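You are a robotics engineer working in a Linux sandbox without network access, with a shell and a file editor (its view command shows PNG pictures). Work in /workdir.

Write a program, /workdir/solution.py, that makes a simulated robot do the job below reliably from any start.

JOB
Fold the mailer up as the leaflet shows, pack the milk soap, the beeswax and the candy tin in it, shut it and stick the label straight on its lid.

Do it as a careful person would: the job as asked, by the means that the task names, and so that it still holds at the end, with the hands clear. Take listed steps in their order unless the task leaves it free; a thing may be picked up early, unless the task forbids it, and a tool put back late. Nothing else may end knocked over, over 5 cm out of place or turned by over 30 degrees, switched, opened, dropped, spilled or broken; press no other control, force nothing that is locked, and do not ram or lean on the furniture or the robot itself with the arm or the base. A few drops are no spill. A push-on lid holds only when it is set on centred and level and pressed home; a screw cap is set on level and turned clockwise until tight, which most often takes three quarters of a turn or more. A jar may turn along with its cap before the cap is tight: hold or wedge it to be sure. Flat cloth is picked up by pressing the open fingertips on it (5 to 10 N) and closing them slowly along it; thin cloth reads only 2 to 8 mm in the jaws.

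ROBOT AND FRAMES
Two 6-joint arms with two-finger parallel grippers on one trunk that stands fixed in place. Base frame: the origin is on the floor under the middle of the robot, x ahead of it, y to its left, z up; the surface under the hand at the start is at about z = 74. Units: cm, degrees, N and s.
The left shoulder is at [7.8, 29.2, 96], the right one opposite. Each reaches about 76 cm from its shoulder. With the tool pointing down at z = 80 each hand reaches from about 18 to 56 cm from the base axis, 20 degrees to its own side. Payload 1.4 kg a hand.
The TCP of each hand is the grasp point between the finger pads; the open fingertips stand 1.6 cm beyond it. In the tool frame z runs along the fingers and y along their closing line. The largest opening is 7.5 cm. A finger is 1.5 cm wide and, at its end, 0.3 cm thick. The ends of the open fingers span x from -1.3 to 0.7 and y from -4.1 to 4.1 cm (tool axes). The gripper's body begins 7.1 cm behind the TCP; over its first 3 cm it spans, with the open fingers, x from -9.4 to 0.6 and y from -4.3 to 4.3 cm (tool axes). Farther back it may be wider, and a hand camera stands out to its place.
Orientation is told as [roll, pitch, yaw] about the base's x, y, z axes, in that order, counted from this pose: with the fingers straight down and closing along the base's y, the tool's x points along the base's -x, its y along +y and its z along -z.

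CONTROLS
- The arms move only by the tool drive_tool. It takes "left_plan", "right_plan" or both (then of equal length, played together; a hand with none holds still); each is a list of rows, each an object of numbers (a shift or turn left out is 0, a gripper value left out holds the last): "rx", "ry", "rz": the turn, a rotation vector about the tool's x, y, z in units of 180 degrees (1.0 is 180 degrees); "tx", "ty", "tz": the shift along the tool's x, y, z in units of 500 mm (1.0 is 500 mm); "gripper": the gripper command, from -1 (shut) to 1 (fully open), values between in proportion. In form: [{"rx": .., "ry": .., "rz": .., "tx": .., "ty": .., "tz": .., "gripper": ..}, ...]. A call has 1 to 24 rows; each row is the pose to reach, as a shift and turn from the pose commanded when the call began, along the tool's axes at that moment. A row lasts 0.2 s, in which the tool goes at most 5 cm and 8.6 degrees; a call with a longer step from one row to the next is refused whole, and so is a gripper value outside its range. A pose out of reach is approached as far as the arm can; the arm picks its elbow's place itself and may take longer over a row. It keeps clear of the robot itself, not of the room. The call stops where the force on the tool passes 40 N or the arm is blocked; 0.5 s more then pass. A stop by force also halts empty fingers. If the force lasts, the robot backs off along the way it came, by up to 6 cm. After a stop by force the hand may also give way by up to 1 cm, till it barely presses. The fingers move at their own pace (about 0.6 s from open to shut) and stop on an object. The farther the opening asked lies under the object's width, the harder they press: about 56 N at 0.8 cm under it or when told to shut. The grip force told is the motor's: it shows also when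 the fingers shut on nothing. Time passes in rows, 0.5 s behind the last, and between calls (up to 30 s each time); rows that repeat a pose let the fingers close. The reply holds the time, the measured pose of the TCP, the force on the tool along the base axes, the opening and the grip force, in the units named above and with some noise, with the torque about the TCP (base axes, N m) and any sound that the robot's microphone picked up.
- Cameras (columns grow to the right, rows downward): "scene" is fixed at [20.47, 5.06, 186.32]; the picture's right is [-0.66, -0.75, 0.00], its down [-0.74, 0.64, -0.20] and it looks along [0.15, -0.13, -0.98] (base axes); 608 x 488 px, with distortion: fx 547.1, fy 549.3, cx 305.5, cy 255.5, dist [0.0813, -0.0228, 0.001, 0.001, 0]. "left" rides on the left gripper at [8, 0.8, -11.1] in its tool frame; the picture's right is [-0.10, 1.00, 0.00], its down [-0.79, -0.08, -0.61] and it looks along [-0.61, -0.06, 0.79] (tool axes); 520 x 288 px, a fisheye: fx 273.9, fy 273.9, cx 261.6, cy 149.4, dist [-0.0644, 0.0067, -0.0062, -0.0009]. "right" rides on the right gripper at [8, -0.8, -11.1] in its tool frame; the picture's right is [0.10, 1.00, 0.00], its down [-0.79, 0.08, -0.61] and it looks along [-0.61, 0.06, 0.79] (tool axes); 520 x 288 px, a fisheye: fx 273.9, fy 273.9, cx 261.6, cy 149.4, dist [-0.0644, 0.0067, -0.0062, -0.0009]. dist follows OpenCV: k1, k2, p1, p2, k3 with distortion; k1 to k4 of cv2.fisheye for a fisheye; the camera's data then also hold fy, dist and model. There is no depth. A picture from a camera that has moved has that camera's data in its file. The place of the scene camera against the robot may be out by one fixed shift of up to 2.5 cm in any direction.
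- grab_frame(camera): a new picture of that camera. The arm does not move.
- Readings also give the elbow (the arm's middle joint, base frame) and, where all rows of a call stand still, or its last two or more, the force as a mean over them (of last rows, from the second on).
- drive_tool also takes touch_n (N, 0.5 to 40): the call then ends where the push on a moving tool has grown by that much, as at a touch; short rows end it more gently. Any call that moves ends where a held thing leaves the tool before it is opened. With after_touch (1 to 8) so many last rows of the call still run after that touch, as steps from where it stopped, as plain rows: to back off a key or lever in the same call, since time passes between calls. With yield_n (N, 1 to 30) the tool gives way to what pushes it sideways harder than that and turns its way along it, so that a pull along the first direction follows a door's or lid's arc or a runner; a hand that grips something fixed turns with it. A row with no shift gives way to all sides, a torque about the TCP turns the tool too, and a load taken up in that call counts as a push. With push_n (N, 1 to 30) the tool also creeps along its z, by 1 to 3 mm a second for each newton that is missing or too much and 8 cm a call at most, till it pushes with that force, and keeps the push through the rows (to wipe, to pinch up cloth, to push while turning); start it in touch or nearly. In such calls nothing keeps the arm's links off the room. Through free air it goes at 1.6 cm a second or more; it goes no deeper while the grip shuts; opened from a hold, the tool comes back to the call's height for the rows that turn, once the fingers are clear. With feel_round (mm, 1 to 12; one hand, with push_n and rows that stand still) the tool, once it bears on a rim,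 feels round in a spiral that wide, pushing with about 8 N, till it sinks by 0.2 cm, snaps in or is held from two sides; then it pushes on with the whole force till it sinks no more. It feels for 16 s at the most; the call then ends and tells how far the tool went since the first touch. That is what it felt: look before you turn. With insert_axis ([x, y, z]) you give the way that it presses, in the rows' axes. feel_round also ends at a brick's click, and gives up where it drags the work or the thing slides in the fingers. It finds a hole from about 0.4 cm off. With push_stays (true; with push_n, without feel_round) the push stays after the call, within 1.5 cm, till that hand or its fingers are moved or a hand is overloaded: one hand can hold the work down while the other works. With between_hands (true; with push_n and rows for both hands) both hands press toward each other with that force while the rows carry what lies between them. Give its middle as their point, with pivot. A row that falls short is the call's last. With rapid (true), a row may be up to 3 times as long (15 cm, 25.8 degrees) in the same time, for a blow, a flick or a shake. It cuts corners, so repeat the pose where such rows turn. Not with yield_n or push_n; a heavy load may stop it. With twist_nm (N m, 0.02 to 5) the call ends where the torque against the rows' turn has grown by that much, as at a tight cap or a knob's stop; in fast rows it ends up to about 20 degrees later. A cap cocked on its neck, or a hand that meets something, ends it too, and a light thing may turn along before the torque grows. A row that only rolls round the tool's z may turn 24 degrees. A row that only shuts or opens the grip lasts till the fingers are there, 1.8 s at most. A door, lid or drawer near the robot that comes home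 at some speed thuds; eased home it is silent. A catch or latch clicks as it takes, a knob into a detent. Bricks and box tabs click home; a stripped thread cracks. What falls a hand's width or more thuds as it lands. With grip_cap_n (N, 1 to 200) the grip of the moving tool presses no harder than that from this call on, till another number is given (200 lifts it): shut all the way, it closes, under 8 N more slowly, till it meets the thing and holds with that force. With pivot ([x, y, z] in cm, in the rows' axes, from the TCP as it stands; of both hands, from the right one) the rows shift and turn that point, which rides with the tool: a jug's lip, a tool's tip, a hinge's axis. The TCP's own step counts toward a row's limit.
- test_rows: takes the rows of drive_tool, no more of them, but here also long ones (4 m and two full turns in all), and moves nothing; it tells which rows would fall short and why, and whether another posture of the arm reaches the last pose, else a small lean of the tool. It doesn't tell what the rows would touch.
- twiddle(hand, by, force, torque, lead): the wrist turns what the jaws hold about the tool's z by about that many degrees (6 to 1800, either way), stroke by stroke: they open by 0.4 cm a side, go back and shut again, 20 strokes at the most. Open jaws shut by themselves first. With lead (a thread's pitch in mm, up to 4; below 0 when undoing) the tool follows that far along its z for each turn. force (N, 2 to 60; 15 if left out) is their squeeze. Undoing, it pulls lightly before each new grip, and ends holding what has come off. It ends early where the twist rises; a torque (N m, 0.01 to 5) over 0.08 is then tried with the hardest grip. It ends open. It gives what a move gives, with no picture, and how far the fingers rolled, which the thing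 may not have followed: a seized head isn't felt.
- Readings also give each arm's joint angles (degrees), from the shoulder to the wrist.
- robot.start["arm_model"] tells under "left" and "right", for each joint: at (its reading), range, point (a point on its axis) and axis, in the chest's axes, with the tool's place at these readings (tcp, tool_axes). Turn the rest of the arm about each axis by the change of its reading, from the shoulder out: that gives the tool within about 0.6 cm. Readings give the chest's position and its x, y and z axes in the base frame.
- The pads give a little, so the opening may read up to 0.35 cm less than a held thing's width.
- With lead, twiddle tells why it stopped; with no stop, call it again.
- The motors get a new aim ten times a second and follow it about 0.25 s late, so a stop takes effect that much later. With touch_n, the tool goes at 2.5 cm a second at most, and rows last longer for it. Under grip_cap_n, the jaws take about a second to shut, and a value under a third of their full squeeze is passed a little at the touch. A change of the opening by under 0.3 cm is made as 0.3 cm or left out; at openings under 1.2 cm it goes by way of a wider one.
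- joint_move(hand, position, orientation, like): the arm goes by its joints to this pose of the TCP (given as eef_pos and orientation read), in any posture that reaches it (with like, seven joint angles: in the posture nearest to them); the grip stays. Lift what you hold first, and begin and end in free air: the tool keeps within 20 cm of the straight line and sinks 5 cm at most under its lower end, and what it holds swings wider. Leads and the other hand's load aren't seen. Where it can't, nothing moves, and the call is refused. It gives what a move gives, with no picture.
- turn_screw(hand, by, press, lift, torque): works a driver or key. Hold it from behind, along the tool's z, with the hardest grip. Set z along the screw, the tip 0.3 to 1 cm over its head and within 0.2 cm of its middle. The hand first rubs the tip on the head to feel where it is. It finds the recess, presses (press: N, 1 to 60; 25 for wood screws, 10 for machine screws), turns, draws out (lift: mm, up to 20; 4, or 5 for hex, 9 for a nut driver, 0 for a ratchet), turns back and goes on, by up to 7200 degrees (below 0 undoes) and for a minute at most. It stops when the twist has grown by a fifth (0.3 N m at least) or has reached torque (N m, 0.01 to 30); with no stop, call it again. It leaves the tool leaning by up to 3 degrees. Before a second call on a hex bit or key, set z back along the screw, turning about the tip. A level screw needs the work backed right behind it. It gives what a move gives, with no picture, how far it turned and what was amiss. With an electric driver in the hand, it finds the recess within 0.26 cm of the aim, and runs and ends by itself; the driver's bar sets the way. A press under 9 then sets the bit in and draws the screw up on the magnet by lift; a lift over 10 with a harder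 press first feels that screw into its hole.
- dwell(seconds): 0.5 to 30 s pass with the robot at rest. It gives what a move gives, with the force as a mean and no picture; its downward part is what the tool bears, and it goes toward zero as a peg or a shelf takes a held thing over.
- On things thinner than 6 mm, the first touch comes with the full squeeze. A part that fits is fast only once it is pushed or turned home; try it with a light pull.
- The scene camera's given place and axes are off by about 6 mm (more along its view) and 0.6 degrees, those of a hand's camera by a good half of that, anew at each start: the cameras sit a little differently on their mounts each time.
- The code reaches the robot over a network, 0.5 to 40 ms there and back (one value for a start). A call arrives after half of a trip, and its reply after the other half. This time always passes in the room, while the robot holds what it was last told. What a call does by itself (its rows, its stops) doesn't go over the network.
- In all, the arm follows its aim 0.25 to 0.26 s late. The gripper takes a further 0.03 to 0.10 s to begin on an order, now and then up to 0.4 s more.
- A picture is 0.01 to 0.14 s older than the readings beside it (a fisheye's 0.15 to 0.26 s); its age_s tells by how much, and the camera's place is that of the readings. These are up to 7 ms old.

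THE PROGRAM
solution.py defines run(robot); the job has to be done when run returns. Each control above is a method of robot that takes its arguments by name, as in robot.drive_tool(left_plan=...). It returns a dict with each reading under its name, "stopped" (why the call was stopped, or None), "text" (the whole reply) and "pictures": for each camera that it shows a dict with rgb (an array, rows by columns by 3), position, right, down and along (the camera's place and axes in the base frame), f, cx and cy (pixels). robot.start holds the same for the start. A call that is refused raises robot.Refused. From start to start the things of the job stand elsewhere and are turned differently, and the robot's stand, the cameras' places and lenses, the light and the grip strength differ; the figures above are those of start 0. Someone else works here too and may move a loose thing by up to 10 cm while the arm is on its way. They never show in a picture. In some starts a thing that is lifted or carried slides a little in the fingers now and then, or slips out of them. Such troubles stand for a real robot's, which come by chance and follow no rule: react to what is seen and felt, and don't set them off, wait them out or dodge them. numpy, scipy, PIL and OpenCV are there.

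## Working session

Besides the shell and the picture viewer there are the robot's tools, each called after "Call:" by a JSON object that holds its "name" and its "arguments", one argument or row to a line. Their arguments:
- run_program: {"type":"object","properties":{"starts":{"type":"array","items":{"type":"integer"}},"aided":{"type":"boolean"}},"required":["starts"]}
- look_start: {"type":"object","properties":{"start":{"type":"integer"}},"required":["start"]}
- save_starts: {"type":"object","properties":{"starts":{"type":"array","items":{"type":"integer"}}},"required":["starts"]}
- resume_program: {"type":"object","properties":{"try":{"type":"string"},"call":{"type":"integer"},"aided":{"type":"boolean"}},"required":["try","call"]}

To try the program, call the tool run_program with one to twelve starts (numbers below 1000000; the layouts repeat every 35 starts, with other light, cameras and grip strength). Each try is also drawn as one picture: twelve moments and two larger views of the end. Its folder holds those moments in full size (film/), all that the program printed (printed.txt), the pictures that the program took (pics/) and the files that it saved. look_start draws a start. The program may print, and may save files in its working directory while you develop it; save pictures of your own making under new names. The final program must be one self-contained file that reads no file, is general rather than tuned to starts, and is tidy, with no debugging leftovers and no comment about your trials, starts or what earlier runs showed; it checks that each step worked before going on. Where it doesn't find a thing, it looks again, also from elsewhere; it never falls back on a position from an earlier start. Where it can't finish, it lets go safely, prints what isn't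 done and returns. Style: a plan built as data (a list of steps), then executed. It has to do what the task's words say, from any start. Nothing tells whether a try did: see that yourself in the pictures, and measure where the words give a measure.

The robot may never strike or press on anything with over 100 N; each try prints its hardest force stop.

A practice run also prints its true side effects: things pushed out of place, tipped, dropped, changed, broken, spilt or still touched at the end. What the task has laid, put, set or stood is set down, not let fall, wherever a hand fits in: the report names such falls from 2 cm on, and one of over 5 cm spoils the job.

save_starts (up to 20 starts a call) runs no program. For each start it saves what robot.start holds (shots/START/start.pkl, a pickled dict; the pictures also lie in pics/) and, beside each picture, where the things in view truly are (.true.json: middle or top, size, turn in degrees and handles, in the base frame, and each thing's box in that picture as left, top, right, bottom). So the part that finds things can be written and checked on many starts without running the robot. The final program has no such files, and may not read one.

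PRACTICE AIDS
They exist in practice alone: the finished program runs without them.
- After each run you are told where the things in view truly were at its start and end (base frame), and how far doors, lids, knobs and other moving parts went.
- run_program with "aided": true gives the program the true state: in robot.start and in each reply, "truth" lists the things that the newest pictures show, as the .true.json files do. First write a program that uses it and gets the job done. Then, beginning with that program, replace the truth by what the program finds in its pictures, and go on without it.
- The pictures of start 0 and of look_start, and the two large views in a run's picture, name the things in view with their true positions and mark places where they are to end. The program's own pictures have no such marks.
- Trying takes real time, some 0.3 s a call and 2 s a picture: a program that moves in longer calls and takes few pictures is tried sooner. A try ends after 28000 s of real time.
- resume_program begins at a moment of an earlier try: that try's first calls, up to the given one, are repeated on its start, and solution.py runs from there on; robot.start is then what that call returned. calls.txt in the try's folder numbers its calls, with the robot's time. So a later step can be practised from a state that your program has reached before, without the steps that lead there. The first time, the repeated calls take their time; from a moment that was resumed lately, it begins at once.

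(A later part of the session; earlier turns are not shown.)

```bash
cd /workdir; cat src/60_vision.py
```

```text
# ---------------------------------------------------------------- seeing

CELL = 0.5
GRID = np.stack(np.meshgrid(np.arange(10, 100, CELL), np.arange(-80, 80, CELL), [TABLE],
                            indexing='ij'), -1)[:, :, 0]
Shape = namedtuple('Shape', 'points tangents normals')
RIMS = [trace_outline(panel.outline, 0.8) for panel in PANELS.values()]
RIM_POINTS, RIM_TANGENTS, RIM_CORNERS = map(np.concatenate, zip(*RIMS))
RIM_PANEL = np.repeat(np.arange(len(RIMS)), [len(rim[0]) for rim in RIMS])
RIM_SPLITS = np.flatnonzero(np.diff(RIM_PANEL)) + 1


def ramp(value, zero, one):
    return np.clip((value - zero) / (one - zero), 0, 1)


def mailer_shape(site, angles):
    placed, (turn, origin) = fold_panels(angles), frame(site)
    axes, shifts = map(np.array, zip(*[placed[name] for name in PANELS]))
    axes, shifts = (turn @ axes)[RIM_PANEL], (shifts @ turn.T + origin)[RIM_PANEL]
    return Shape(apply(axes, RIM_POINTS) + shifts, apply(axes, RIM_TANGENTS), axes[..., 2])


def camera_pose(data):
    axes = np.stack([data['right'], data['down'], data['along']], -1)
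    return np.array(data['position'], float), Rotation.from_matrix(axes).as_matrix()


class Picture:
    """A picture with its camera's pose. Colours are log ratios against the table's green, so
    that the light and the camera's cast drop out: `red` and `blue` to green, and `light`."""

    def __init__(self, data, position, axes):
        self.lens, self.position, self.axes = data, position, axes
        rgb = cv2.GaussianBlur(data['rgb'].astype(np.float32), (0, 0), 0.8) + 4
        red, green, blue = np.moveaxis(np.log(rgb), -1, 0)
        tones = np.stack([red - green, blue - green, green], -1)
        table = self.table_tone(tones)
        self.red, self.blue, self.light = np.moveaxis(tones - table, -1, 0)
        self.warmth = rgb[..., 0] - np.exp(table[0] - table[1] + 0.28) * rgb[..., 2]
        lit, grey = ramp(self.light, -1.3, -0.9), ramp(self.red + self.blue, 0.12, 0.2)
        brown = self.red - self.blue
        self.green = lit * (1 - grey) * ramp(self.red, 0.16, 0.1) * ramp(self.blue, -0.26, -0.18)
        self.white = grey * ramp(self.light, 0.08, 0.2) * ramp(self.blue, -0.13, -0.07)
        self.card = lit * ramp(brown, 0.28, 0.38) * ramp(self.blue, -0.04, -0.1)
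        self.evidence = self.card - self.green - 0.3 * self.white

    def table_tone(self, tones):
        seen = self.sample(tones, GRID[30:130:3, 60:-60:3], np.nan).reshape(-1, 3)
        seen = seen[(seen[:, 0] < 0) & (seen[:, 2] > 3.2)]
        if len(seen) < 20:
            raise Trouble('the table is not in view')
        tone = np.median(seen[seen[:, 0] <= np.percentile(seen[:, 0], 60)], 0)
        for _ in range(4):
            near = norm((seen - tone) / [0.08, 0.08, 0.5])
            tone = np.median(seen[near <= max(1.2, near.min())], 0)
        return tone

    def project(self, points):
        x, y, z = np.moveaxis((points - self.position) @ self.axes, -1, 0)
        lens, k = self.lens, self.lens['dist']
        if lens['model'] == 'fisheye':
            radius = np.hypot(x, y) + 1e-9
            angle = np.arctan2(radius, z)
            scale = angle / radius * np.polyval([*k[3::-1], 1], np.minimum(angle, 1.25) ** 2)
            u, v = x * scale, y * scale
        else:
            x, y = x / z, y / z
            r2 = np.minimum(x * x + y * y, 1)
            scale = np.polyval([k[4], k[1], k[0], 1], r2) + 2 * (k[2] * y + k[3] * x)
            u, v = x * scale + k[3] * r2, y * scale + k[2] * r2
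        return np.stack([lens['f'] * u + lens['cx'], lens['fy'] * v + lens['cy']], -1)

    @staticmethod
    def at_pixels(image, pixels, outside=0.0):
        return cv2.remap(image.astype(np.float32, copy=False), pixels.astype(np.float32), None,
                         cv2.INTER_LINEAR, borderValue=[outside] * 4)

    def sample(self, image, points, outside=0.0):
        return self.at_pixels(image, self.project(points), outside)

    def margin(self, points):
        """How many pixels inside the picture's border the points lie."""
        pixels = self.project(points)
        return np.minimum(pixels, self.red.shape[::-1] - pixels).min(-1)

    def mask(self, polygons):
        mask = np.zeros(self.red.shape, np.uint8)
        for pixels in polygons:
            cv2.fillPoly(mask, [np.round(pixels * 16).astype(np.int32)], 1, shift=4)
        return mask

    def keep_to_table(self, room):
        """The floor has the colour of card, so what lies beyond the table's rim says nothing."""
        rim = trace_outline([(room.near + 0.5, room.right), (110, room.right), (110, room.left),
                             (room.near + 0.5, room.left)], 3.0)[0] + TABLE * UP
        self.evidence *= self.mask([self.project(rim)])

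    def silhouette(self, shape):
        return self.mask(np.split(self.project(shape.points), RIM_SPLITS))

    def overlap(self, shape):
        return float(np.sum(self.evidence, where=self.silhouette(shape) > 0))

    def edges(self, shape, reach):
        """Pair the shape's outline with the card's edges found within so many pixels of it:
        rim indices, shifts onto the card's face, the edges' pixels and their normals."""
        pixels, mask = self.project(shape.points), self.silhouette(shape)
        normals = unit(self.project(shape.points + 0.1 * shape.tangents) - pixels) @ [[0, 1], [-1, 0]]
        behind, before = self.at_pixels(mask, pixels[:, None] + [[-3], [3]] * normals[:, None]).T
        index = np.flatnonzero((abs(behind - before) > 0.8) & ~RIM_CORNERS)
        if not len(index):
            return index, np.zeros((0, 3)), np.zeros((0, 2)), np.zeros((0, 2))
        normals = normals[index] * np.sign(behind - before)[index, None]
        lift = shape.normals[index] * CARD / 2
        moved = self.project(shape.points[index] + lift) - pixels[index]
        outward = np.sign(dot(moved, normals))[:, None]
        pixels, offsets = pixels[index] + outward * moved, np.arange(-reach - 3, reach + 3.1, 0.5)
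        lines = pixels[:, None] + offsets[:, None] * normals[:, None]
        warmth, evidence = self.at_pixels(self.warmth, lines), self.at_pixels(self.evidence, lines)
        drop = warmth[:, 3:-7] - warmth[:, 7:-3]
        a, b, c, offsets = drop[:, :-2], drop[:, 1:-1], drop[:, 2:], offsets[6:-6]
        peak = (b > 6) & (b > a) & (b >= c) & (evidence[:, :-12] > 0.5) & (evidence[:, 12:] < -0.2)
        best = np.arange(len(b)), np.argmax(b * peak * (1 - 0.3 * abs(offsets) / reach), 1)
        a, b, c, good = a[best], b[best], c[best], peak[best]
        found = offsets[best[1]] + 0.25 * (a - c) / np.minimum(a - 2 * b + c, -1e-6)
        return (index[good], (outward * lift)[good], (pixels + found[:, None] * normals)[good],
                normals[good])


def align(pictures, shape_of, prior, reaches, start=None):
    """Fit the parameters of a shape to the edges in the pictures. Gives them, their information
    and how many points of the outline lie on an edge."""
    x = np.zeros(len(prior)) if start is None else start
    for reach in reaches:
        pairs = [picture.edges(shape_of(x), reach) for picture in pictures]

        def misses(x):
            points = shape_of(x).points
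            return np.concatenate([dot(picture.project(points[index] + lift) - pixels, normals)
                                   for picture, (index, lift, pixels, normals)
                                   in zip(pictures, pairs)])

        x, information = fit(misses, prior, max(0.7, reach / 4), x, 2)
    return x, information, int(np.sum(abs(misses(x)) < 1.2))


def locate_mailer(pictures, site, angles, free=()):
    """The mailer's site, the angles of the `free` creases, and the share of its silhouette that
    the pictures gainsay. The search starts from what is expected."""
    def state(x):
        return site + x[:3], {**angles, **{name: angles.get(name, 0) + change
                                           for name, change in zip(free, x[3:])}}

    def score(x):
        shape = mailer_shape(*state(x))
        return sum(picture.overlap(shape) for picture in pictures) - abs(x[3:]).sum()

    x = climb(score, np.zeros(3 + len(free)), [2, 2, 4] + len(free) * [0], 3)[0]
    for names in 2 * [('lid', name) if name == 'tuck' else (name,) for name in free]:
        sweep = list(product(*[np.arange(0, 121, 15) - angles.get(name, 0) for name in names]))
        trials = np.tile(x, (len(sweep) + 1, 1))
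        trials[1:, [3 + free.index(name) for name in names]] = sweep
        x = max(trials, key=score)
    x = climb(score, x, [1, 1, 2] + len(free) * [8], 3)[0]
    settled = x.copy()
    x = settled + align(pictures, lambda change: mailer_shape(*state(settled + change)),
                        [0.5, 0.5, 1.5] + len(free) * [2.0], (4, 3, 2))[0]
    shape = mailer_shape(*state(x))
    inside = np.concatenate([picture.evidence[cv2.erode(picture.silhouette(shape), None) > 0]
                             for picture in pictures])
    return *state(x), (np.sum(inside < -0.5) + 50) / (np.sum(abs(inside) > 0.5) + 50)


def search_mailer(picture, site, angles):
    """The likeliest site of a mailer that has been pushed or turned a good way."""
    if not angles:
        return find_blank(picture)[0]
    changes = product(range(-12, 13, 4), range(-12, 13, 4), range(-40, 41, 20))
    return site + max(changes, key=lambda change: picture.overlap(mailer_shape(site + change, angles)))


def resect(picture, site, prior):
    """The shift and turn, about the site, that take the flat blank to where the picture shows
    it; their information; and the number of edge points that agree."""
    flat, centre = mailer_shape(site, FLAT), frame(site)[1]

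    def shape_of(x):
        turn = rot(x[3:])
        return Shape((flat.points - centre) @ turn.T + centre + x[:3], flat.tangents @ turn.T,
                     flat.normals @ turn.T)

    x = climb(lambda x: picture.overlap(shape_of(x)), np.zeros(6), [2, 2, 1, 0, 0, 4], 3)[0]
    return align([picture], shape_of, prior, (12, 8, 5, 3, 3), x)


def seat_scene_camera(picture, site):
    """The blank's site, and the pose of the fixed camera set right by the blank's known size.
    What this camera then shows is the room's frame; the arms are calibrated to it."""
    x, _, agreeing = resect(picture, site, [5, 5, 2.5, 0.4, 0.4, 10])
    site = site + x[[0, 1, 5]]
    centre, back = frame(site)[1], rot(np.r_[x[3:5], 0]).T
    return site, (back @ (picture.position - centre - x[2] * UP) + centre, back @ picture.axes), agreeing


def best_placement(evidence, outlines, bearings, margin=0.0):
    """The site at which outlines cover the most evidence, given on the grid, and its mean there
    less that in a margin round them."""
    size = int((max(norm(np.array(outline)).max() for outline in outlines) + margin) / CELL) + 2
    best = -np.inf, None
    for angle in bearings:
        inside = np.zeros((2 * size + 1,) * 2, np.float32)
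        for outline in outlines:
            cells = np.array(outline) @ rot(angle * UP)[:2, :2].T / CELL + size
            cv2.fillPoly(inside, [np.round(cells[:, ::-1] * 16).astype(np.int32)], 1, shift=4)
        around = cv2.dilate(inside, None, iterations=int(margin / CELL)) - inside
        stencil = inside / inside.sum() - around / max(around.sum(), 1)
        scores = cv2.filter2D(evidence, -1, stencil, borderType=cv2.BORDER_CONSTANT)
        cell = np.unravel_index(scores.argmax(), scores.shape)
        best = max(best, (scores[cell], (*GRID[cell][:2], angle)), key=lambda pair: pair[0])
    return np.array(best[1]), best[0]


def find_blank(picture):
    outlines = [panel.outline for panel in PANELS.values()]
    return best_placement(picture.sample(picture.evidence, GRID), outlines, range(-180, 180, 5))


def find_table(picture, room):
    green = ndimage.binary_opening(picture.sample(picture.green, GRID) > 0.5, np.ones((3, 3)))
    rows, columns = (np.flatnonzero(green.sum(axis) * CELL > 8) for axis in (1, 0))
    if not (len(rows) and len(columns)):
        raise Trouble('the table is not in view')
    room.near, (room.right, room.left) = GRID[rows[0], 0, 0], GRID[0, columns[[0, -1]], 1]


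def find_leaflet(picture, room, blank):
    """The leaflet is the largest pale patch at the back of the table; fit a line to its foot."""
    covered = cv2.dilate(picture.silhouette(mailer_shape(blank, FLAT)), None, iterations=4)
    pale = picture.sample((1 - picture.green) * (picture.light > 0) * (1 - covered), GRID) > 0.5
    pale &= (abs(GRID[..., 0] - room.near - 49) < 11) & (abs(GRID[..., 1]) < 45)
    patches, count = ndimage.label(ndimage.binary_opening(pale, np.ones((2, 5))))
    if count:
        patch = patches == 1 + np.bincount(patches.ravel())[1:].argmax()
        x, y = np.where(patch, GRID[..., 0], np.inf).min(0), GRID[0, :, 1]
        x, y = x[x < x.min() + 8] - CELL / 2, y[x < x.min() + 8]
        line = fit(lambda k: np.median(x) + k[0] + k[1] * (y - y.mean()) - x, [5, 1], 0.4)[0]
        room.leaflet = np.array([np.median(x) + line[0], y.mean(), line[1]])


def footprint(length, width):
    """The outline of a thing that is round where length and width are the same."""
    if length == width:
        return heading(np.arange(0, 360, 20.0))[:, :2] * length / 2
    return np.array([(1, 1), (1, -1), (-1, -1), (-1, 1)]) * [length / 2, width / 2]


def fit_face(picture, evidence, outline, heights, site):
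    """Refine the site of a thing so that its outline at these heights takes in the most evidence."""
    rim = trace_outline(outline, 1.5)[0]
    points = np.concatenate([rim + height * UP for height in heights])

    def score(site):
        hull = cv2.convexHull(picture.project(at_site(site, points)).astype(np.float32))
        return np.sum(evidence, where=picture.mask([hull[:, 0]]) > 0)

    return climb(score, site, [0.8, 0.8, 8], 5)[0]


def item_colour(picture, name, table_light=-np.inf):
    red, blue = picture.red, picture.blue
    if name == 'candy tin':
        return ramp(red + blue, 0.42, 0.52) * ramp(red, 0.28, 0.38) * ramp(picture.light, -1.8, -1.4)
    if name == 'beeswax':
        return ramp(blue, -0.36, -0.46) * ramp(red + blue, 0, -0.1)
    return picture.green * ramp(picture.light - table_light, 0.12, 0.25)


def find_item(picture, name, where):
    """The site of an item within the cells `where` of the grid, or None. The soap is a paler
    green than the table round it; the others have their own colour round a white print."""
    item = ITEMS[name]
    top, outline = GRID + item.height * UP, footprint(item.length, item.width)
    light = picture.sample(picture.light * picture.green, top)
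    background = cv2.medianBlur(np.uint8(np.clip(128 + 100 * light, 0, 255)), 35) / 100 - 1.28
    colour = picture.sample(item_colour(picture, name), top)
    printed = (1 - picture.green) * (1 - picture.card) * ramp(picture.light, -0.8, -0.5)
    if name == 'milk soap':
        colour *= ramp(light - background, 0.12, 0.25)
    else:
        framed = cv2.dilate(colour, np.ones((11, 11), np.uint8)) * picture.sample(printed, top)
        colour = np.maximum(colour, 0.7 * framed)
    bearings = [0] if item.length == item.width else range(-90, 90, 10)
    site, score = best_placement(colour * where, [outline], bearings, 1.0)
    if score < 0.35:
        return None
    cell = np.unravel_index(norm(GRID[..., :2] - site[:2]).argmin(), where.shape)
    own = item_colour(picture, name, background[cell])
    evidence = 2 * own - np.maximum(own, picture.green + picture.card)
    if name == 'milk soap':
        return fit_face(picture, evidence, outline, [item.height], site)
    return fit_face(picture, evidence + 0.3 * printed, outline, [0.3, item.height], site)


def shows_in_box(picture, name, site):
    floor = np.array(list(product(np.arange(-5, 5.1, CELL), np.arange(-8, 8.1, CELL), [1.8])))
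    return picture.sample(item_colour(picture, name), at_site(site, floor)[None]).sum() * CELL ** 2 > 3


def find_label(picture, where):
    """The site of the label on its dark feeder, its x pointing from the free end to the feeder."""
    top, outline = GRID + FEEDER_SIZE[2] * UP, footprint(*LABEL_SIZE)
    white = cv2.morphologyEx(picture.sample(picture.white, top), cv2.MORPH_CLOSE, np.ones((4, 4)))
    dark = picture.sample(ramp(picture.light, -0.3, -0.6), top)
    beside_dark = cv2.blur(dark, (25, 25)) > 0.12
    site, score = best_placement(white * (where & beside_dark), [outline], range(-90, 90, 10), 1.5)
    if score < 0.45:
        return None
    evidence = 2 * ramp(picture.light, -0.1, 0.3) * (1 - picture.green) - 1
    site = fit_face(picture, evidence, outline, [FEEDER_SIZE[2]], site)
    ends = at_site(site, np.array([[(k * 7, y, FEEDER_SIZE[2]) for y in range(-4, 5)]
                                   for k in (1, -1)]))
    ahead, behind = picture.sample(picture.light, ends).mean(1)
    return site if ahead < behind else site + [0, 0, 180]


def fit_label(picture, site, axes, middle):
    """How the label is shifted and turned from where it should be in a plane, which is given in
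    the frame of a site; None if it is not there."""
    shares = np.linspace(-0.49, 0.49, 50)
    spots = np.stack(np.meshgrid(shares, shares, 0), -1)[:, :, 0] * [*LABEL_SIZE, 0]
    evidence = picture.white - picture.card - picture.green

    def plainness(change):
        points = (spots @ rot(change[2] * UP).T + change * [1, 1, 0]) @ axes.T + middle
        return picture.sample(evidence, at_site(site, points)).mean()

    change, plain = climb(plainness, ZERO, [0.8, 0.8, 8], 5)
    return change if plain > 0.4 and norm(change / [4, 4, 60]) < 1 else None


# A hand camera's sight of the flat blank: the joint readings, the blank's place and turn in the
# camera's axes, its middle in the room, and the weights of a miss.
Sight = namedtuple('Sight', 'q place turn centre weights')
ERROR_SPREAD = [1.5, 2, 2, 4, 2, 4, 1.5, 1.5, 1, 1, 1] + 3 * [0.5] + 3 * [0.4]


def sight_of_blank(data, pose, q, room):
    picture = Picture(data, *pose)
    picture.keep_to_table(room)
    x, information, agreeing = resect(picture, room.site, 3 * [3] + 3 * [6])
    if agreeing < 50:
        return None
    centre = frame(room.site)[1]
    spread = np.linalg.inv(information) + np.diag(3 * [0.1 ** 2] + 3 * [0.2 ** 2])
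    return Sight(q, (centre + x[:3] - picture.position) @ picture.axes, picture.axes.T @ rot(x[3:]),
                 centre, np.linalg.inv(np.linalg.cholesky(spread)))


def calibrate(arm, sights):
    """Set the arm's error from its sights; gives how many of them bear it out."""
    q, place, turn, centre, weights = map(np.array, zip(*sights))

    def misses(error):
        position, axes = arm.camera(q, error)
        return apply(weights, np.c_[position + apply(axes, place) - centre,
                                    turn_between(np.eye(3), axes @ turn)])

    for scale in (np.inf, 6, 2.5):
        arm.error = fit(lambda error: misses(error).ravel(), ERROR_SPREAD, scale, arm.error, 3)[0]
    return int(np.sum(norm(misses(arm.error)) < 5))
```

```bash
cd /workdir; cat src/10_base.py src/20_arm.py src/30_mailer.py; cat tools/dbg.py; ls tools; ls tools/exp.py
```

```text
"""Fold a roll-end mailer, pack it, shut it and label it with two arms.

The job is the list PLAN at the end of this file. Each step has an action and a check. An action
builds a script (a list of moves, mostly in the mailer's frame), rehearses it against a model of
the arms and the room, and plays it. Units are cm, degrees and N. In the mailer's frame x points
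from the front wall to the lid, y to the left and z up from the table.
"""
import re
from collections import Counter, namedtuple
from functools import partial
from itertools import product

import cv2
import numpy as np
from scipy import ndimage, sparse
from scipy.sparse.csgraph import dijkstra
from scipy.spatial import KDTree
from scipy.spatial.transform import Rotation

HANDS = ('left', 'right')
SIGN = {'left': 1, 'right': -1}
OTHER = {'left': 'right', 'right': 'left'}
TABLE = 74.0
X, Y, UP = np.eye(3)
ZERO = np.zeros(3)
LEVEL = np.diag([-1.0, 1.0, -1.0])


class Trouble(Exception):
    """Something did not go as planned: back off, look again and retry."""


# ---------------------------------------------------------------- geometry

def cos_sin(angle):
    return np.cos(np.radians(angle)), np.sin(np.radians(angle))


def heading(angle):
    c, s = cos_sin(angle)
    return np.stack([c, s, 0 * c], -1)


def bearing(vector):
    return np.degrees(np.arctan2(vector[..., 1], vector[..., 0]))


def wrap(angle, period=360):
    return (angle + period / 2) % period - period / 2


def dot(a, b):
    return np.einsum('...i,...i->...', a, b)


def norm(vector):
    return np.sqrt(dot(vector, vector))


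def unit(vector):
    vector = np.asarray(vector, float)
    return vector / (norm(vector)[..., None] + 1e-12)


def apply(matrix, vector):
    return np.einsum('...ij,...j->...i', matrix, vector)


def rot(vector):
    """Rotation matrices of rotation vectors."""
    vector = np.radians(vector)
    matrices = Rotation.from_rotvec(vector.reshape(-1, 3)).as_matrix()
    return matrices.reshape(*vector.shape, 3)


def turn_between(a, b):
    """The rotation vector, in the axes a, that takes them to the axes b."""
    return np.degrees(Rotation.from_matrix(np.swapaxes(a, -1, -2) @ b).as_rotvec())


def frame(site):
    """Axes and origin of a site (x, y, angle) on the table."""
    site = np.asarray(site, float)
    return rot(site[..., 2:] * UP), site * [1, 1, 0] + TABLE * UP


def at_site(site, points):
    axes, origin = frame(site)
    return points @ np.swapaxes(axes, -1, -2) + origin[..., None, :]


def site_change(site, seen):
    """From one site to another, of a thing that looks the same when turned half round."""
    return np.r_[seen[:2] - site[:2], wrap(seen[2] - site[2], 180)]


def segment_distance(a, b):
    u, v = a[..., 1, :] - a[..., 0, :], b[..., 1, :] - b[..., 0, :]
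    w = a[..., 0, :] - b[..., 0, :]
    uu, vv, uv, uw, vw = dot(u, u) + 1e-9, dot(v, v) + 1e-9, dot(u, v), dot(u, w), dot(v, w)
    s = np.clip((uv * vw - uw * vv) / (uu * vv - uv * uv + 1e-9), 0, 1)
    t = np.clip((uv * s + vw) / vv, 0, 1)
    s = np.clip((uv * t - uw) / uu, 0, 1)
    return norm(w + u * s[..., None] - v * t[..., None])


def fit(residual, prior, scale=np.inf, start=None, rounds=6):
    """Robust Gauss-Newton with a zero-mean prior; gives the solution and its information."""
    prior = np.asarray(prior, float)
    x = np.zeros(len(prior)) if start is None else np.array(start, float)
    for _ in range(rounds):
        r = residual(x)
        jacobian = np.stack([(residual(x + d) - r) / 1e-3 for d in 1e-3 * np.eye(len(x))], 1)
        weighted = jacobian.T / (1 + (r / scale) ** 2)
        information = weighted @ jacobian + np.diag(prior ** -2)
        x = x - np.linalg.solve(information, weighted @ r + x / prior ** 2)
    return x, information


def climb(score, x, steps, levels=4):
    """Pattern search for a maximum, halving the steps at each level."""
    x, steps = np.array(x, float), np.diag(np.array(steps, float))
    best = score(x)
    for _ in range(levels):
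        improved = True
        while improved:
            improved = False
            for step in np.r_[steps, -steps]:
                value = score(x + step)
                if value > best:
                    x, best, improved = x + step, value, True
        steps /= 2
    return x, best


# ---------------------------------------------------------------- arms

# A contact point to reach with the tool's axes, the opening, the push to exert there and the
# point's offset from the middle of the fingertips. With a leading dimension it is a track.
Goal = namedtuple('Goal', 'point axes width force offset')
Posture = namedtuple('Posture', 'tip axes pivots spindles')

FINGERTIP = 1.6
WRIST_TO_TIP = np.array([4.4, 0, 16.63 + FINGERTIP])
SHOULDER_OFFSET, UPPER_ARM, FOREARM, FOREARM_KINK, WRIST = 2.0, 26.4, 25.22, 13.76, 7.4
JOINT_RANGE = np.array([[-148, -88, 2, -88, 2, -118], [173, 118, 175, 88, 178, 118]])
JOINT_STIFFNESS = np.array([80, 80, 80, 10, 10, 10])
JOINT_FRICTION = np.array([0.3, 0.6, 0.35, 0.3, 0.4, 0.35])

# Capsules (end, end, radius) round one finger and round the rest of the hand, in tool axes.
FINGER_HULL = [([0, 0.1, -0.4], [0, 1.6, -7.6], 0.45), ([0, 0.1, -0.4], [-5.8, 0.8, -5.4], 0.45),
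               ([-5.8, 0.8, -5.4], [-8.7, 1.2, -7.1], 0.6), ([-8.3, 1, -7.9], [0, 1, -7.9], 1.0)]
HAND_HULL = [([-4.45, 0, -12.1], [-4.45, 0, -15.6], 3.0),
             ([-8, -3.3, -10.1], [-8, 3.3, -10.1], 1.2), ([-1, -3.3, -10.1], [-1, 3.3, -10.1], 1.2),
             ([0, 0, -13.6], [8, 0.8, -14.1], 1.0), ([8.7, 0.8, -13.6], [8.7, 0.8, -13.5], 2.0),
             ([-4.45, 0, -18.2], [-4.45, 0, -17.2], 3.0)]
HULL_RADIUS = np.array([c[2] for c in 2 * FINGER_HULL + HAND_HULL] + [3.2, 2.8, 2.7, 4.6, 4.0])
GUARD_RADIUS = HULL_RADIUS + np.r_[9 * [0], 0.4, 0.4, 0, 0, 0, 0.3, 0, 0, 0.8, 0.8]   # arm to arm
FINGER_ENDS = np.array([c[:2] for c in FINGER_HULL])
TOOL_ENDS = np.r_[FINGER_ENDS, FINGER_ENDS * [1, -1, 1], [c[:2] for c in HAND_HULL]]
TOOL_SPREAD = np.r_[4 * [0.5], 4 * [-0.5], 6 * [0]][:, None, None] * Y
PAST_FINGERS = slice(8, None)


class Arm:
    """Kinematics of one arm. Its readings are off by `error`, which is found by calibration:
    six joint offsets, a shift and two tilts of the shoulder, and the camera's seat."""

    def __init__(self, hand):
        self.sign = SIGN[hand]
        self.shoulder = np.array([6.0, 30.0 * self.sign, 96.0])
        self.error = np.zeros(17)
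        self.seat, self.seat_axes = ZERO, np.eye(3)

    def nominal(self, q):
        """The posture at the joint readings q as the robot itself reckons it."""
        q = np.moveaxis(np.asarray(q, float), -1, 0)
        out = heading(-self.sign * q[0])
        across = np.cross(UP, out)

        def link(angle):
            c, s = cos_sin(angle[..., None])
            return s * out + c * UP

        pitch = q[1] + q[2] + q[3]
        shoulder = self.shoulder + SHOULDER_OFFSET * out
        elbow = shoulder + UPPER_ARM * link(q[1])
        knuckle = elbow + FOREARM * link(q[1] + q[2] - FOREARM_KINK)
        wrist = knuckle + WRIST * link(pitch)
        hinge = link(pitch - 90)
        c, s = cos_sin(q[4][..., None] - 90)
        z = c * link(pitch) + self.sign * s * across
        c, s = cos_sin(self.sign * q[5][..., None])
        x = -c * hinge + s * np.cross(z, hinge)
        axes = np.stack([x, np.cross(z, x), z], -1)
        pivots = np.stack([self.shoulder + 0 * out, shoulder, elbow, knuckle, wrist, wrist], -2)
        spindles = np.stack([-self.sign * UP + 0 * out, across, across, across,
                             self.sign * hinge, -self.sign * z], -2)
        return Posture(wrist + axes @ WRIST_TO_TIP, axes, pivots, spindles)

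    def nominal_joints(self, tip, axes):
        """Joint readings for a pose, and by how much it lies within the arm's reach."""
        z = axes[..., 2]
        wrist = tip - axes @ WRIST_TO_TIP - self.shoulder
        out = heading(bearing(wrist))
        pitch = np.degrees(np.arctan2(dot(z, out), z[..., 2])) % 360
        yaw = np.degrees(np.arcsin(np.clip(self.sign * dot(z, np.cross(UP, out)), -1, 1)))
        c, s = cos_sin(pitch)
        hinge = s[..., None] * UP - c[..., None] * out
        roll = np.arctan2(dot(axes[..., 0], np.cross(z, hinge)), -dot(axes[..., 0], hinge))
        far, high = dot(wrist, out) - SHOULDER_OFFSET - WRIST * s, wrist[..., 2] - WRIST * c
        span = np.hypot(far, high)
        cosine = (span ** 2 - UPPER_ARM ** 2 - FOREARM ** 2) / (2 * UPPER_ARM * FOREARM)
        bend = np.arccos(np.clip(cosine, -1, 1))
        lift = np.degrees(np.arctan2(far, high) - np.arctan2(FOREARM * np.sin(bend),
                                                             UPPER_ARM + FOREARM * np.cos(bend)))
        elbow = np.degrees(bend) + FOREARM_KINK
        q = [-self.sign * bearing(wrist), lift, elbow, pitch - lift - elbow, yaw + 90,
             self.sign * np.degrees(roll)]
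        return np.stack(q, -1), UPPER_ARM + FOREARM - span

    def posture(self, q, error=None):
        """The true posture at the joint readings q."""
        error = self.error if error is None else error
        tip, axes, pivots, spindles = self.nominal(q + error[:6])
        tilt = rot(np.r_[error[9:11], 0])
        shift = self.shoulder + error[6:9] - tilt @ self.shoulder
        return Posture(tip @ tilt.T + shift, tilt @ axes, pivots @ tilt.T + shift,
                       spindles @ tilt.T)

    def camera(self, q, error=None):
        """The true place and axes of the hand's camera."""
        error = self.error if error is None else error
        tip, axes = self.posture(q, error)[:2]
        return tip + axes @ (self.seat + error[11:14]), axes @ rot(error[14:]) @ self.seat_axes

    def camera_joints(self, position, axes):
        """The joint readings behind the pose that the robot gives for the camera."""
        axes = axes @ self.seat_axes.T
        return self.nominal_joints(position - axes @ self.seat, axes)[0]

    def joints(self, goal):
        """Joint readings at which the hand truly meets the goal, and the reach to spare."""
        tilt = rot(np.r_[self.error[9:11], 0])
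        tip = goal.point - apply(goal.axes, goal.offset) - self.error[6:9] - self.shoulder
        q, reach = self.nominal_joints(tip @ tilt + self.shoulder, tilt.T @ goal.axes)
        return q - self.error[:6], reach

    def preload(self, q, goal):
        """How far beyond q the soft joints must be sent to exert the goal's force."""
        _, _, pivots, spindles = self.posture(q)
        levers = np.cross(spindles, goal.point[..., None, :] - pivots) / 100
        return np.degrees(dot(levers, goal.force[..., None, :]) / JOINT_STIFFNESS)

    def parked(self, swing, width=0.0):
        """A goal high above the table, swung out to the arm's own side."""
        out = heading(self.sign * swing)
        return Goal(self.shoulder + 22 * out + 3 * UP, rot(self.sign * swing * UP) @ LEVEL, width,
                    ZERO, ZERO)

    def hull(self, posture, width):
        """The ends of the capsules round the hand and the arm."""
        tip, axes, pivots, spindles = posture
        local = TOOL_ENDS + TOOL_SPREAD * np.asarray(width, float)[..., None, None, None]
        tool = np.einsum('...ij,...kej->...kei', axes, local * [1, self.sign, 1])
        shoulder, elbow, knuckle, wrist = (pivots[..., k, :] for k in (1, 2, 3, 4))
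        across, hinge = spindles[..., 3, :], self.sign * spindles[..., 4, :]
        fork = elbow + 0.5 * (knuckle - elbow) + 0.12 * np.cross(across, knuckle - elbow)
        links = [(wrist + 2 * hinge, wrist + 7 * hinge),
                 (knuckle - 2.5 * across, knuckle + 2.5 * across), (elbow, knuckle), (elbow, fork),
                 (shoulder, elbow)]
        links = np.stack([np.stack(ends, -2) for ends in links], -3)
        return np.concatenate([tool + tip[..., None, None, :], links], -3)


def hull_points(hull, count):
    along = np.linspace(0, 1, count)[:, None]
    return hull[..., :1, :] + along * (hull[..., 1:, :] - hull[..., :1, :])


def hull_gap(a, b):
    distance = segment_distance(a[..., :, None, :, :], b[..., None, :, :, :])
    return (distance - GUARD_RADIUS[:, None] - GUARD_RADIUS).min((-1, -2))


def joint_slack(q):
    return np.minimum(q - JOINT_RANGE[0], JOINT_RANGE[1] - q).min(-1)


# ---------------------------------------------------------------- the things

CARD = 0.28
WALL_X, WALL_Y, EAR_Y, LID_HINGE, TUCK_HINGE, WING_Y = 5.65, 9.33, 9.0, 12.13, 23.12, 8.2
LID_TOP = 6.6
Panel = namedtuple('Panel', 'parent hinge axis outline')
Item = namedtuple('Item', 'length width height place')

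# `place` is where along the mailer's y the item is set down and where it is then nudged to.
ITEMS = {'milk soap': Item(7.2, 4.6, 2.0, (-3.2, -4.8)),
         'beeswax': Item(7.8, 3.0, 1.7, (3.6, 5.6)),
         'candy tin': Item(4.9, 4.9, 1.8, (0.8, 0.8))}
LABEL_SIZE = (9.0, 6.0)
FEEDER_SIZE, FEEDER_BEHIND_LABEL = np.array([12.0, 12.0, 7.5]), 3.8


def cut_panels():
    """The panels of the flat blank, each hinged on its parent."""
    def mirrored(half):
        return half + [(x, -y) for x, y in half[::-1]]

    base = mirrored([(WALL_X, WALL_Y), (-WALL_X, WALL_Y)])
    panels = {
        'base': Panel(None, (0, 0), (0, 0), base),
        'front': Panel('base', (-WALL_X, 0), (0, 1), mirrored(
            [(-WALL_X, 9.1), (-12.1, 9.1), (-12.1, 1.1), (-11.2, 0.5)])),
        'back': Panel('base', (WALL_X, 0), (0, -1), mirrored([(LID_HINGE, 9.1), (WALL_X, 9.1)])),
        'lid': Panel('back', (LID_HINGE, 0), (0, -1), mirrored(
            [(TUCK_HINGE, WING_Y), (LID_HINGE, 8.3)])),
        'tuck': Panel('lid', (TUCK_HINGE, 0), (0, -1), mirrored(
            [(29, 5.8), (28.85, 6.55), (28.45, 7.2), (27.8, 7.6), (27, 7.75), (TUCK_HINGE, 7.75)]))}
    ear = [(5.95, EAR_Y), (11.8, EAR_Y), (11.8, 11.9), (10.45, 14.3), (6.3, 14.3), (5.95, 13.95)]
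    wing = [(12.45, WING_Y), (22.4, WING_Y), (20.5, 13.85), (17.2, 13.85), (15.6, 13),
            (14.2, 11.75), (13, 10.1)]
    inner = [(5.35, 16.52), (5.15, 22.8), (4.15, 22.8), (4.1, 23.05), (1.9, 23.05), (1.85, 22.8)]
    for side, s in SIGN.items():
        def across(half):
            return half + [(-x, y) for x, y in half[::-1]]

        for name, parent, outline in (
                ('front ear', 'front', [(-x, y) for x, y in ear]), ('back ear', 'back', ear),
                ('outer', 'base', across([(5.75, WALL_Y), (5.75, 15.83)])),
                ('top', side + ' outer', across([(5.35, 15.83), (5.35, 16.52)])),
                ('inner', side + ' top', across(inner)), ('wing', 'lid', wing)):
            panels[f'{side} {name}'] = Panel(parent, (0, s * outline[0][1]), (s, 0),
                                             [(x, s * y) for x, y in outline])
    return panels


PANELS = cut_panels()
HINGES = np.array([(*panel.hinge, 0) for panel in PANELS.values()], float)
HINGE_AXES = np.array([(*panel.axis, 0) for panel in PANELS.values()], float)


def fold_panels(angles):
    """Each panel's turn and shift from the flat blank when the creases stand at these angles."""
    turns = rot(HINGE_AXES * [[angles.get(name, 0.0)] for name in PANELS])
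    placed = {None: (np.eye(3), UP * CARD / 2)}
    for (name, panel), turn, hinge in zip(PANELS.items(), turns, HINGES):
        axes, shift = placed[panel.parent]
        placed[name] = axes @ turn, shift + axes @ (hinge - turn @ hinge)
    return placed


def on_panel(name, angles, x, y, z=0.0):
    axes, shift = fold_panels(angles)[name]
    return axes @ [x, y, z] + shift


def trace_outline(outline, spacing):
    """Points along a closed outline, with its direction there and whether they are corners."""
    corners = np.c_[outline, np.zeros(len(outline))]
    points, tangents, starts = [], [], []
    for a, b in zip(corners, np.roll(corners, -1, 0)):
        count = max(1, round(norm(b - a) / spacing))
        points += list(np.linspace(a, b, count, endpoint=False))
        tangents += count * [unit(b - a)]
        starts += [True] + (count - 1) * [False]
    return np.array(points), np.array(tangents), np.array(starts)


def surface_points(angles, spacing=2.0):
    """Points along the rims and across the faces of the mailer."""
    placed, points = fold_panels(angles), []
    for name, panel in PANELS.items():
        rim = trace_outline(panel.outline, spacing)[0]
        face = np.r_[rim, (2 * rim + rim.mean(0)) / 3, (rim[::2] + 2 * rim.mean(0)) / 3]
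        points.append(face @ placed[name][0].T + placed[name][1])
    return np.concatenate(points)


def side_folded(side):
    return {f'{side} {name}': 90 for name in ('front ear', 'back ear', 'outer', 'top', 'inner')}


# The creases' angles at each stage of the leaflet.
FLAT = {}
WALLS_UP = {'front': 85, 'back': 83}
RIGHT_ROLLED = {'front': 90, 'back': 88, **side_folded('right')}
OPEN_BOX = {**RIGHT_ROLLED, 'back': 90, **side_folded('left')}
SHUT_BOX = {**OPEN_BOX, 'lid': 90, 'tuck': 90, 'left wing': 90, 'right wing': 90}


import pickle, time, sys, traceback
np.set_printoptions(precision=1, suppress=True, linewidth=200)
_G = globals(); STOP = _G.get('STOP', 99); TRIES = _G.get('TR', TRIES); FROM = None
TN = {'front wall': 'front', 'back wall': 'back', 'lid': 'lid', 'tuck flap': 'tuck'}
for _s in HANDS:
    for _a, _b in (('front ear', 'front ear'), ('back ear', 'back ear'), ('outer wall', 'outer'), ('wall top', 'top'), ('inner wall', 'inner'), ('lid wing', 'wing')): TN[_s + ' ' + _a] = _s + ' ' + _b
short = lambda k: k[0].upper() + ''.join(w[0] for w in k.split()[1:]) if ' ' in k else k
class D: t0 = 0; things = {}; ang = {}; calls = 0; log = []; trace = []; job = None; pic = None; states = {}
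def tr(*a): D.trace.append('%4.0f #%d ' % (D.job.rig.reply['time'], D.calls) + ' '.join(map(str, a)))
def pr(*a): tr(*a); print(D.trace[-1])
def tsite(n, d=90):
    t = D.things.get(n); return np.array([*t['centre'][:2], wrap(t['yaw'] + d)]) if t else np.zeros(3)
def angs(a): return ' '.join('%s %.0f' % (short(k), v) for k, v in sorted(a.items()) if abs(v) > 2.5)
def state(): return 'M%s t%s %s' % (tsite('mailer'), D.things.get('mailer', {}).get('tilt'), angs({k: v for k, v in D.ang.items() if len(D.job.clicked) < 2 or 'wing' in k or k in ('lid', 'tuck') or abs(v - 90) > 16})) if D.things else ''
def thing(n):
    t = D.things.get(n)
    if not t: return ''
    m = tsite('mailer'); return '%s inM %s yaw %.0f tilt %s' % (n, (np.array(t['centre']) - frame(m)[1]) @ frame(m)[0], wrap(t['yaw'] + 90 * (n == 'label') - m[2], 180), t['tilt'])
class Spy:
    def __init__(s, r):
        global FROM, PLAN
        s.r = r; s.start = r.start; s.Refused = r.Refused
        if 'FROMS' in _G:
            s.start = r.dwell(seconds=0.5); t, i, S = min(FROMS, key=lambda f: abs(f[0] + 0.8 - s.start['time'])); FROM = i, pickle.loads(S); FROM[1]['calls'] += 1
        D.t0 = s.start['time']; PLAN = PLAN[:STOP]; D.skip = FROM[0] if FROM else 0
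    def __getattr__(s, n):
        def f(**a):
            rep = getattr(s.r, n)(**a); D.calls += 1
            if rep.get('time', 0) > _G.get('TMAX', 1500) + D.t0: raise RuntimeError('time cap')
            for t in rep.get('truth', []):
                D.things[t['name']] = t
                if 'now' in t and t['name'][7:] in TN: D.ang[TN[t['name'][7:]]] = t['now']
            if rep.get('stopped') and 'left the tool' in rep['stopped']: tr('SLIP', rep['stopped'][:40], state())
            if rep.get('heard'): tr('HEARD', rep['heard'])
            if n == 'grab_frame': D.pic = (D.calls, a['camera'], {k: v for k, v in rep['pictures'][a['camera']].items() if k != 'rgb'})
            return rep
        return f
def snapshot(j):
    r, g = j.room, j.rig; plain = lambda x: tuple(x)
    return dict(room={k: getattr(r, k) for k in ('near', 'right', 'left', 'leaflet', 'label', 'items', 'site', 'angles')}, arms={h: (a.error, a.seat, a.seat_axes) for h, a in r.arms.items()},
                rig=dict(scene_pose=g.scene_pose, sent=g.sent, lag=g.lag, heard=g.heard, unsure=g.unsure), aimed={h: tuple(x) for h, x in g.aimed.items()},
                job={k: v for k, v in vars(j).items() if k not in ('room', 'rig', 'holder', 'sights', 'overview', 'label_hold', 'failed_grips')}, label_hold=j.label_hold and tuple(j.label_hold), sights={h: [tuple(x) for x in v] for h, v in j.sights.items()},
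                holder=j.holder and ('base' if j.holder is BASE_HOLD else j.holder.hand), calls=D.calls)
def note(kind, **k):
    D.log.append(pickle.loads(pickle.dumps(dict(kind=kind, pic=D.pic, things=D.things, ang=D.ang, state={a: b for a, b in snapshot(D.job).items() if a != 'sights'}, **k))))
def save():
    open('trace.txt', 'w').write('\n'.join(D.trace) + '\n'); pickle.dump((D.log, D.states), open('log.pkl', 'wb'))
_move = Rig.move
def _m(s, entry, site=None):
    try: _move(s, entry, site)
    finally:
        Q = frame(D.job.room.site)[0]; o = []
        for h in entry.goals: o.append('%s %s err%s F%s w%s g%.0f' % (h[0], (s.aimed[h].point - frame(D.job.room.site)[1]) @ Q, (s.contact(h) - s.aimed[h].point) @ Q, (np.array(s.reply[h + '_contact_force']) @ Q).round().astype(int), s.opening(h), s.reply[h + '_gripper_force']))
        tr('  ', *o, '|', state(), thing(D.job.carried))
Rig.move = _m
_Job = Job
class Job(_Job):
    def __init__(s, robot):
        if FROM: robot.start = {**robot.start, 'pictures': {c: dict(position=[0, 0, 0], right=X, down=Y, along=UP) for c in ('scene', *HANDS)}}
        super().__init__(robot); D.job = s
        if FROM:
            S = FROM[1]; vars(s.room).update(S['room']); s.room.place_mailer(s.room.site, s.room.angles); vars(s.rig).update(S['rig']); vars(s).update(S['job']); D.calls = S['calls']
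            for h, a in s.room.arms.items(): a.error, a.seat, a.seat_axes = S['arms'][h]; s.rig.aimed[h] = Goal(*S['aimed'][h]); s.sights[h] = [Sight(*x) for x in S['sights'][h]]
            s.overview = s.picture('scene'); s.label_hold = S.get('label_hold') and LabelHold(*S['label_hold'])
            s.holder = {None: None, 'base': BASE_HOLD, **WALL_HOLD}[S['holder']]
    def travel(s, hand, goal):
        n = D.calls; super().travel(hand, goal)
        if D.calls > n: tr('   travel', hand[0], goal.point, '|', state())
    def look(s, *a, **k):
        before = s.room.site, s.room.angles
        try: super().look(*a, **k)
        finally: note('look', before=before); tr(' LOOK', s.room.site, angs({k: s.room.angles.get(k, 0) for k in s.loose}), '| d', np.r_[s.room.site[:2] - tsite('mailer')[:2], wrap(s.room.site[2] - tsite('mailer')[2])], state())
    def glance(s):
        try: return super().glance()
        finally: note('glance')
    def sighted(s, picture, name, *a):
        r = super().sighted(picture, name, *a); note('sighted', name=name, found=r, pose=(picture.position, picture.axes))
        t = tsite(name, 90 * (name == 'label')); tr(' SEEN', name, D.pic[1], r, '' if r is None else 'd %s' % np.r_[r[:2] - t[:2], wrap(r[2] - t[2], 180)]); return r
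    def back_off(s):
        pr('TROUBLE', sys.exc_info()[1], '|', state()); s.rig.robot.grab_frame(camera='scene'); super().back_off()
_cal = calibrate
def calibrate(arm, sights):
    n = _cal(arm, sights); tr(' CAL', n, len(sights), arm.error); return n
_fl = fit_label
def fit_label(*a):
    r = _fl(*a); tr(' LABEL', r, 'expected', a[3], thing('label')); return r
_cp = choose_peeling
def choose_peeling(*a):
    r = _cp(*a); tr(' PEEL', tuple(r[0]), r[1:]); return r
_cs = choose_site
def choose_site(*a):
    r = _cs(*a); tr(' SITE', r[0], round(r[1], 2)); return r
def _wrap(i, st):
    def act(job, *a):
        if i < D.skip: return
        D.skip = 0
        D.states[i, D.calls] = pickle.dumps(snapshot(job)); tr('STEP', i, st.name); save(); st.action(job, *a)
    return st._replace(action=act)
PLAN = [_wrap(i, p) for i, p in enumerate(PLAN)]
_run = run
def run(robot):
    try: _run(Spy(robot))
    except Exception: print(traceback.format_exc()[-900:]); tr(traceback.format_exc())
    finally: pr('END', state(), *[thing(n) for n in (*ITEMS, 'label') if STOP > 21]); save()
build.py
clr.py
dbg.py
drag.py
dry.py
ed.py
evalfind.py
evlook.py
kintest.py
lib.py
map.py
meet.py
pics.py
showlook.py
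sites.py
turn.py
tv.py
why.pyls: cannot access 'tools/exp.py': No such file or directory
```

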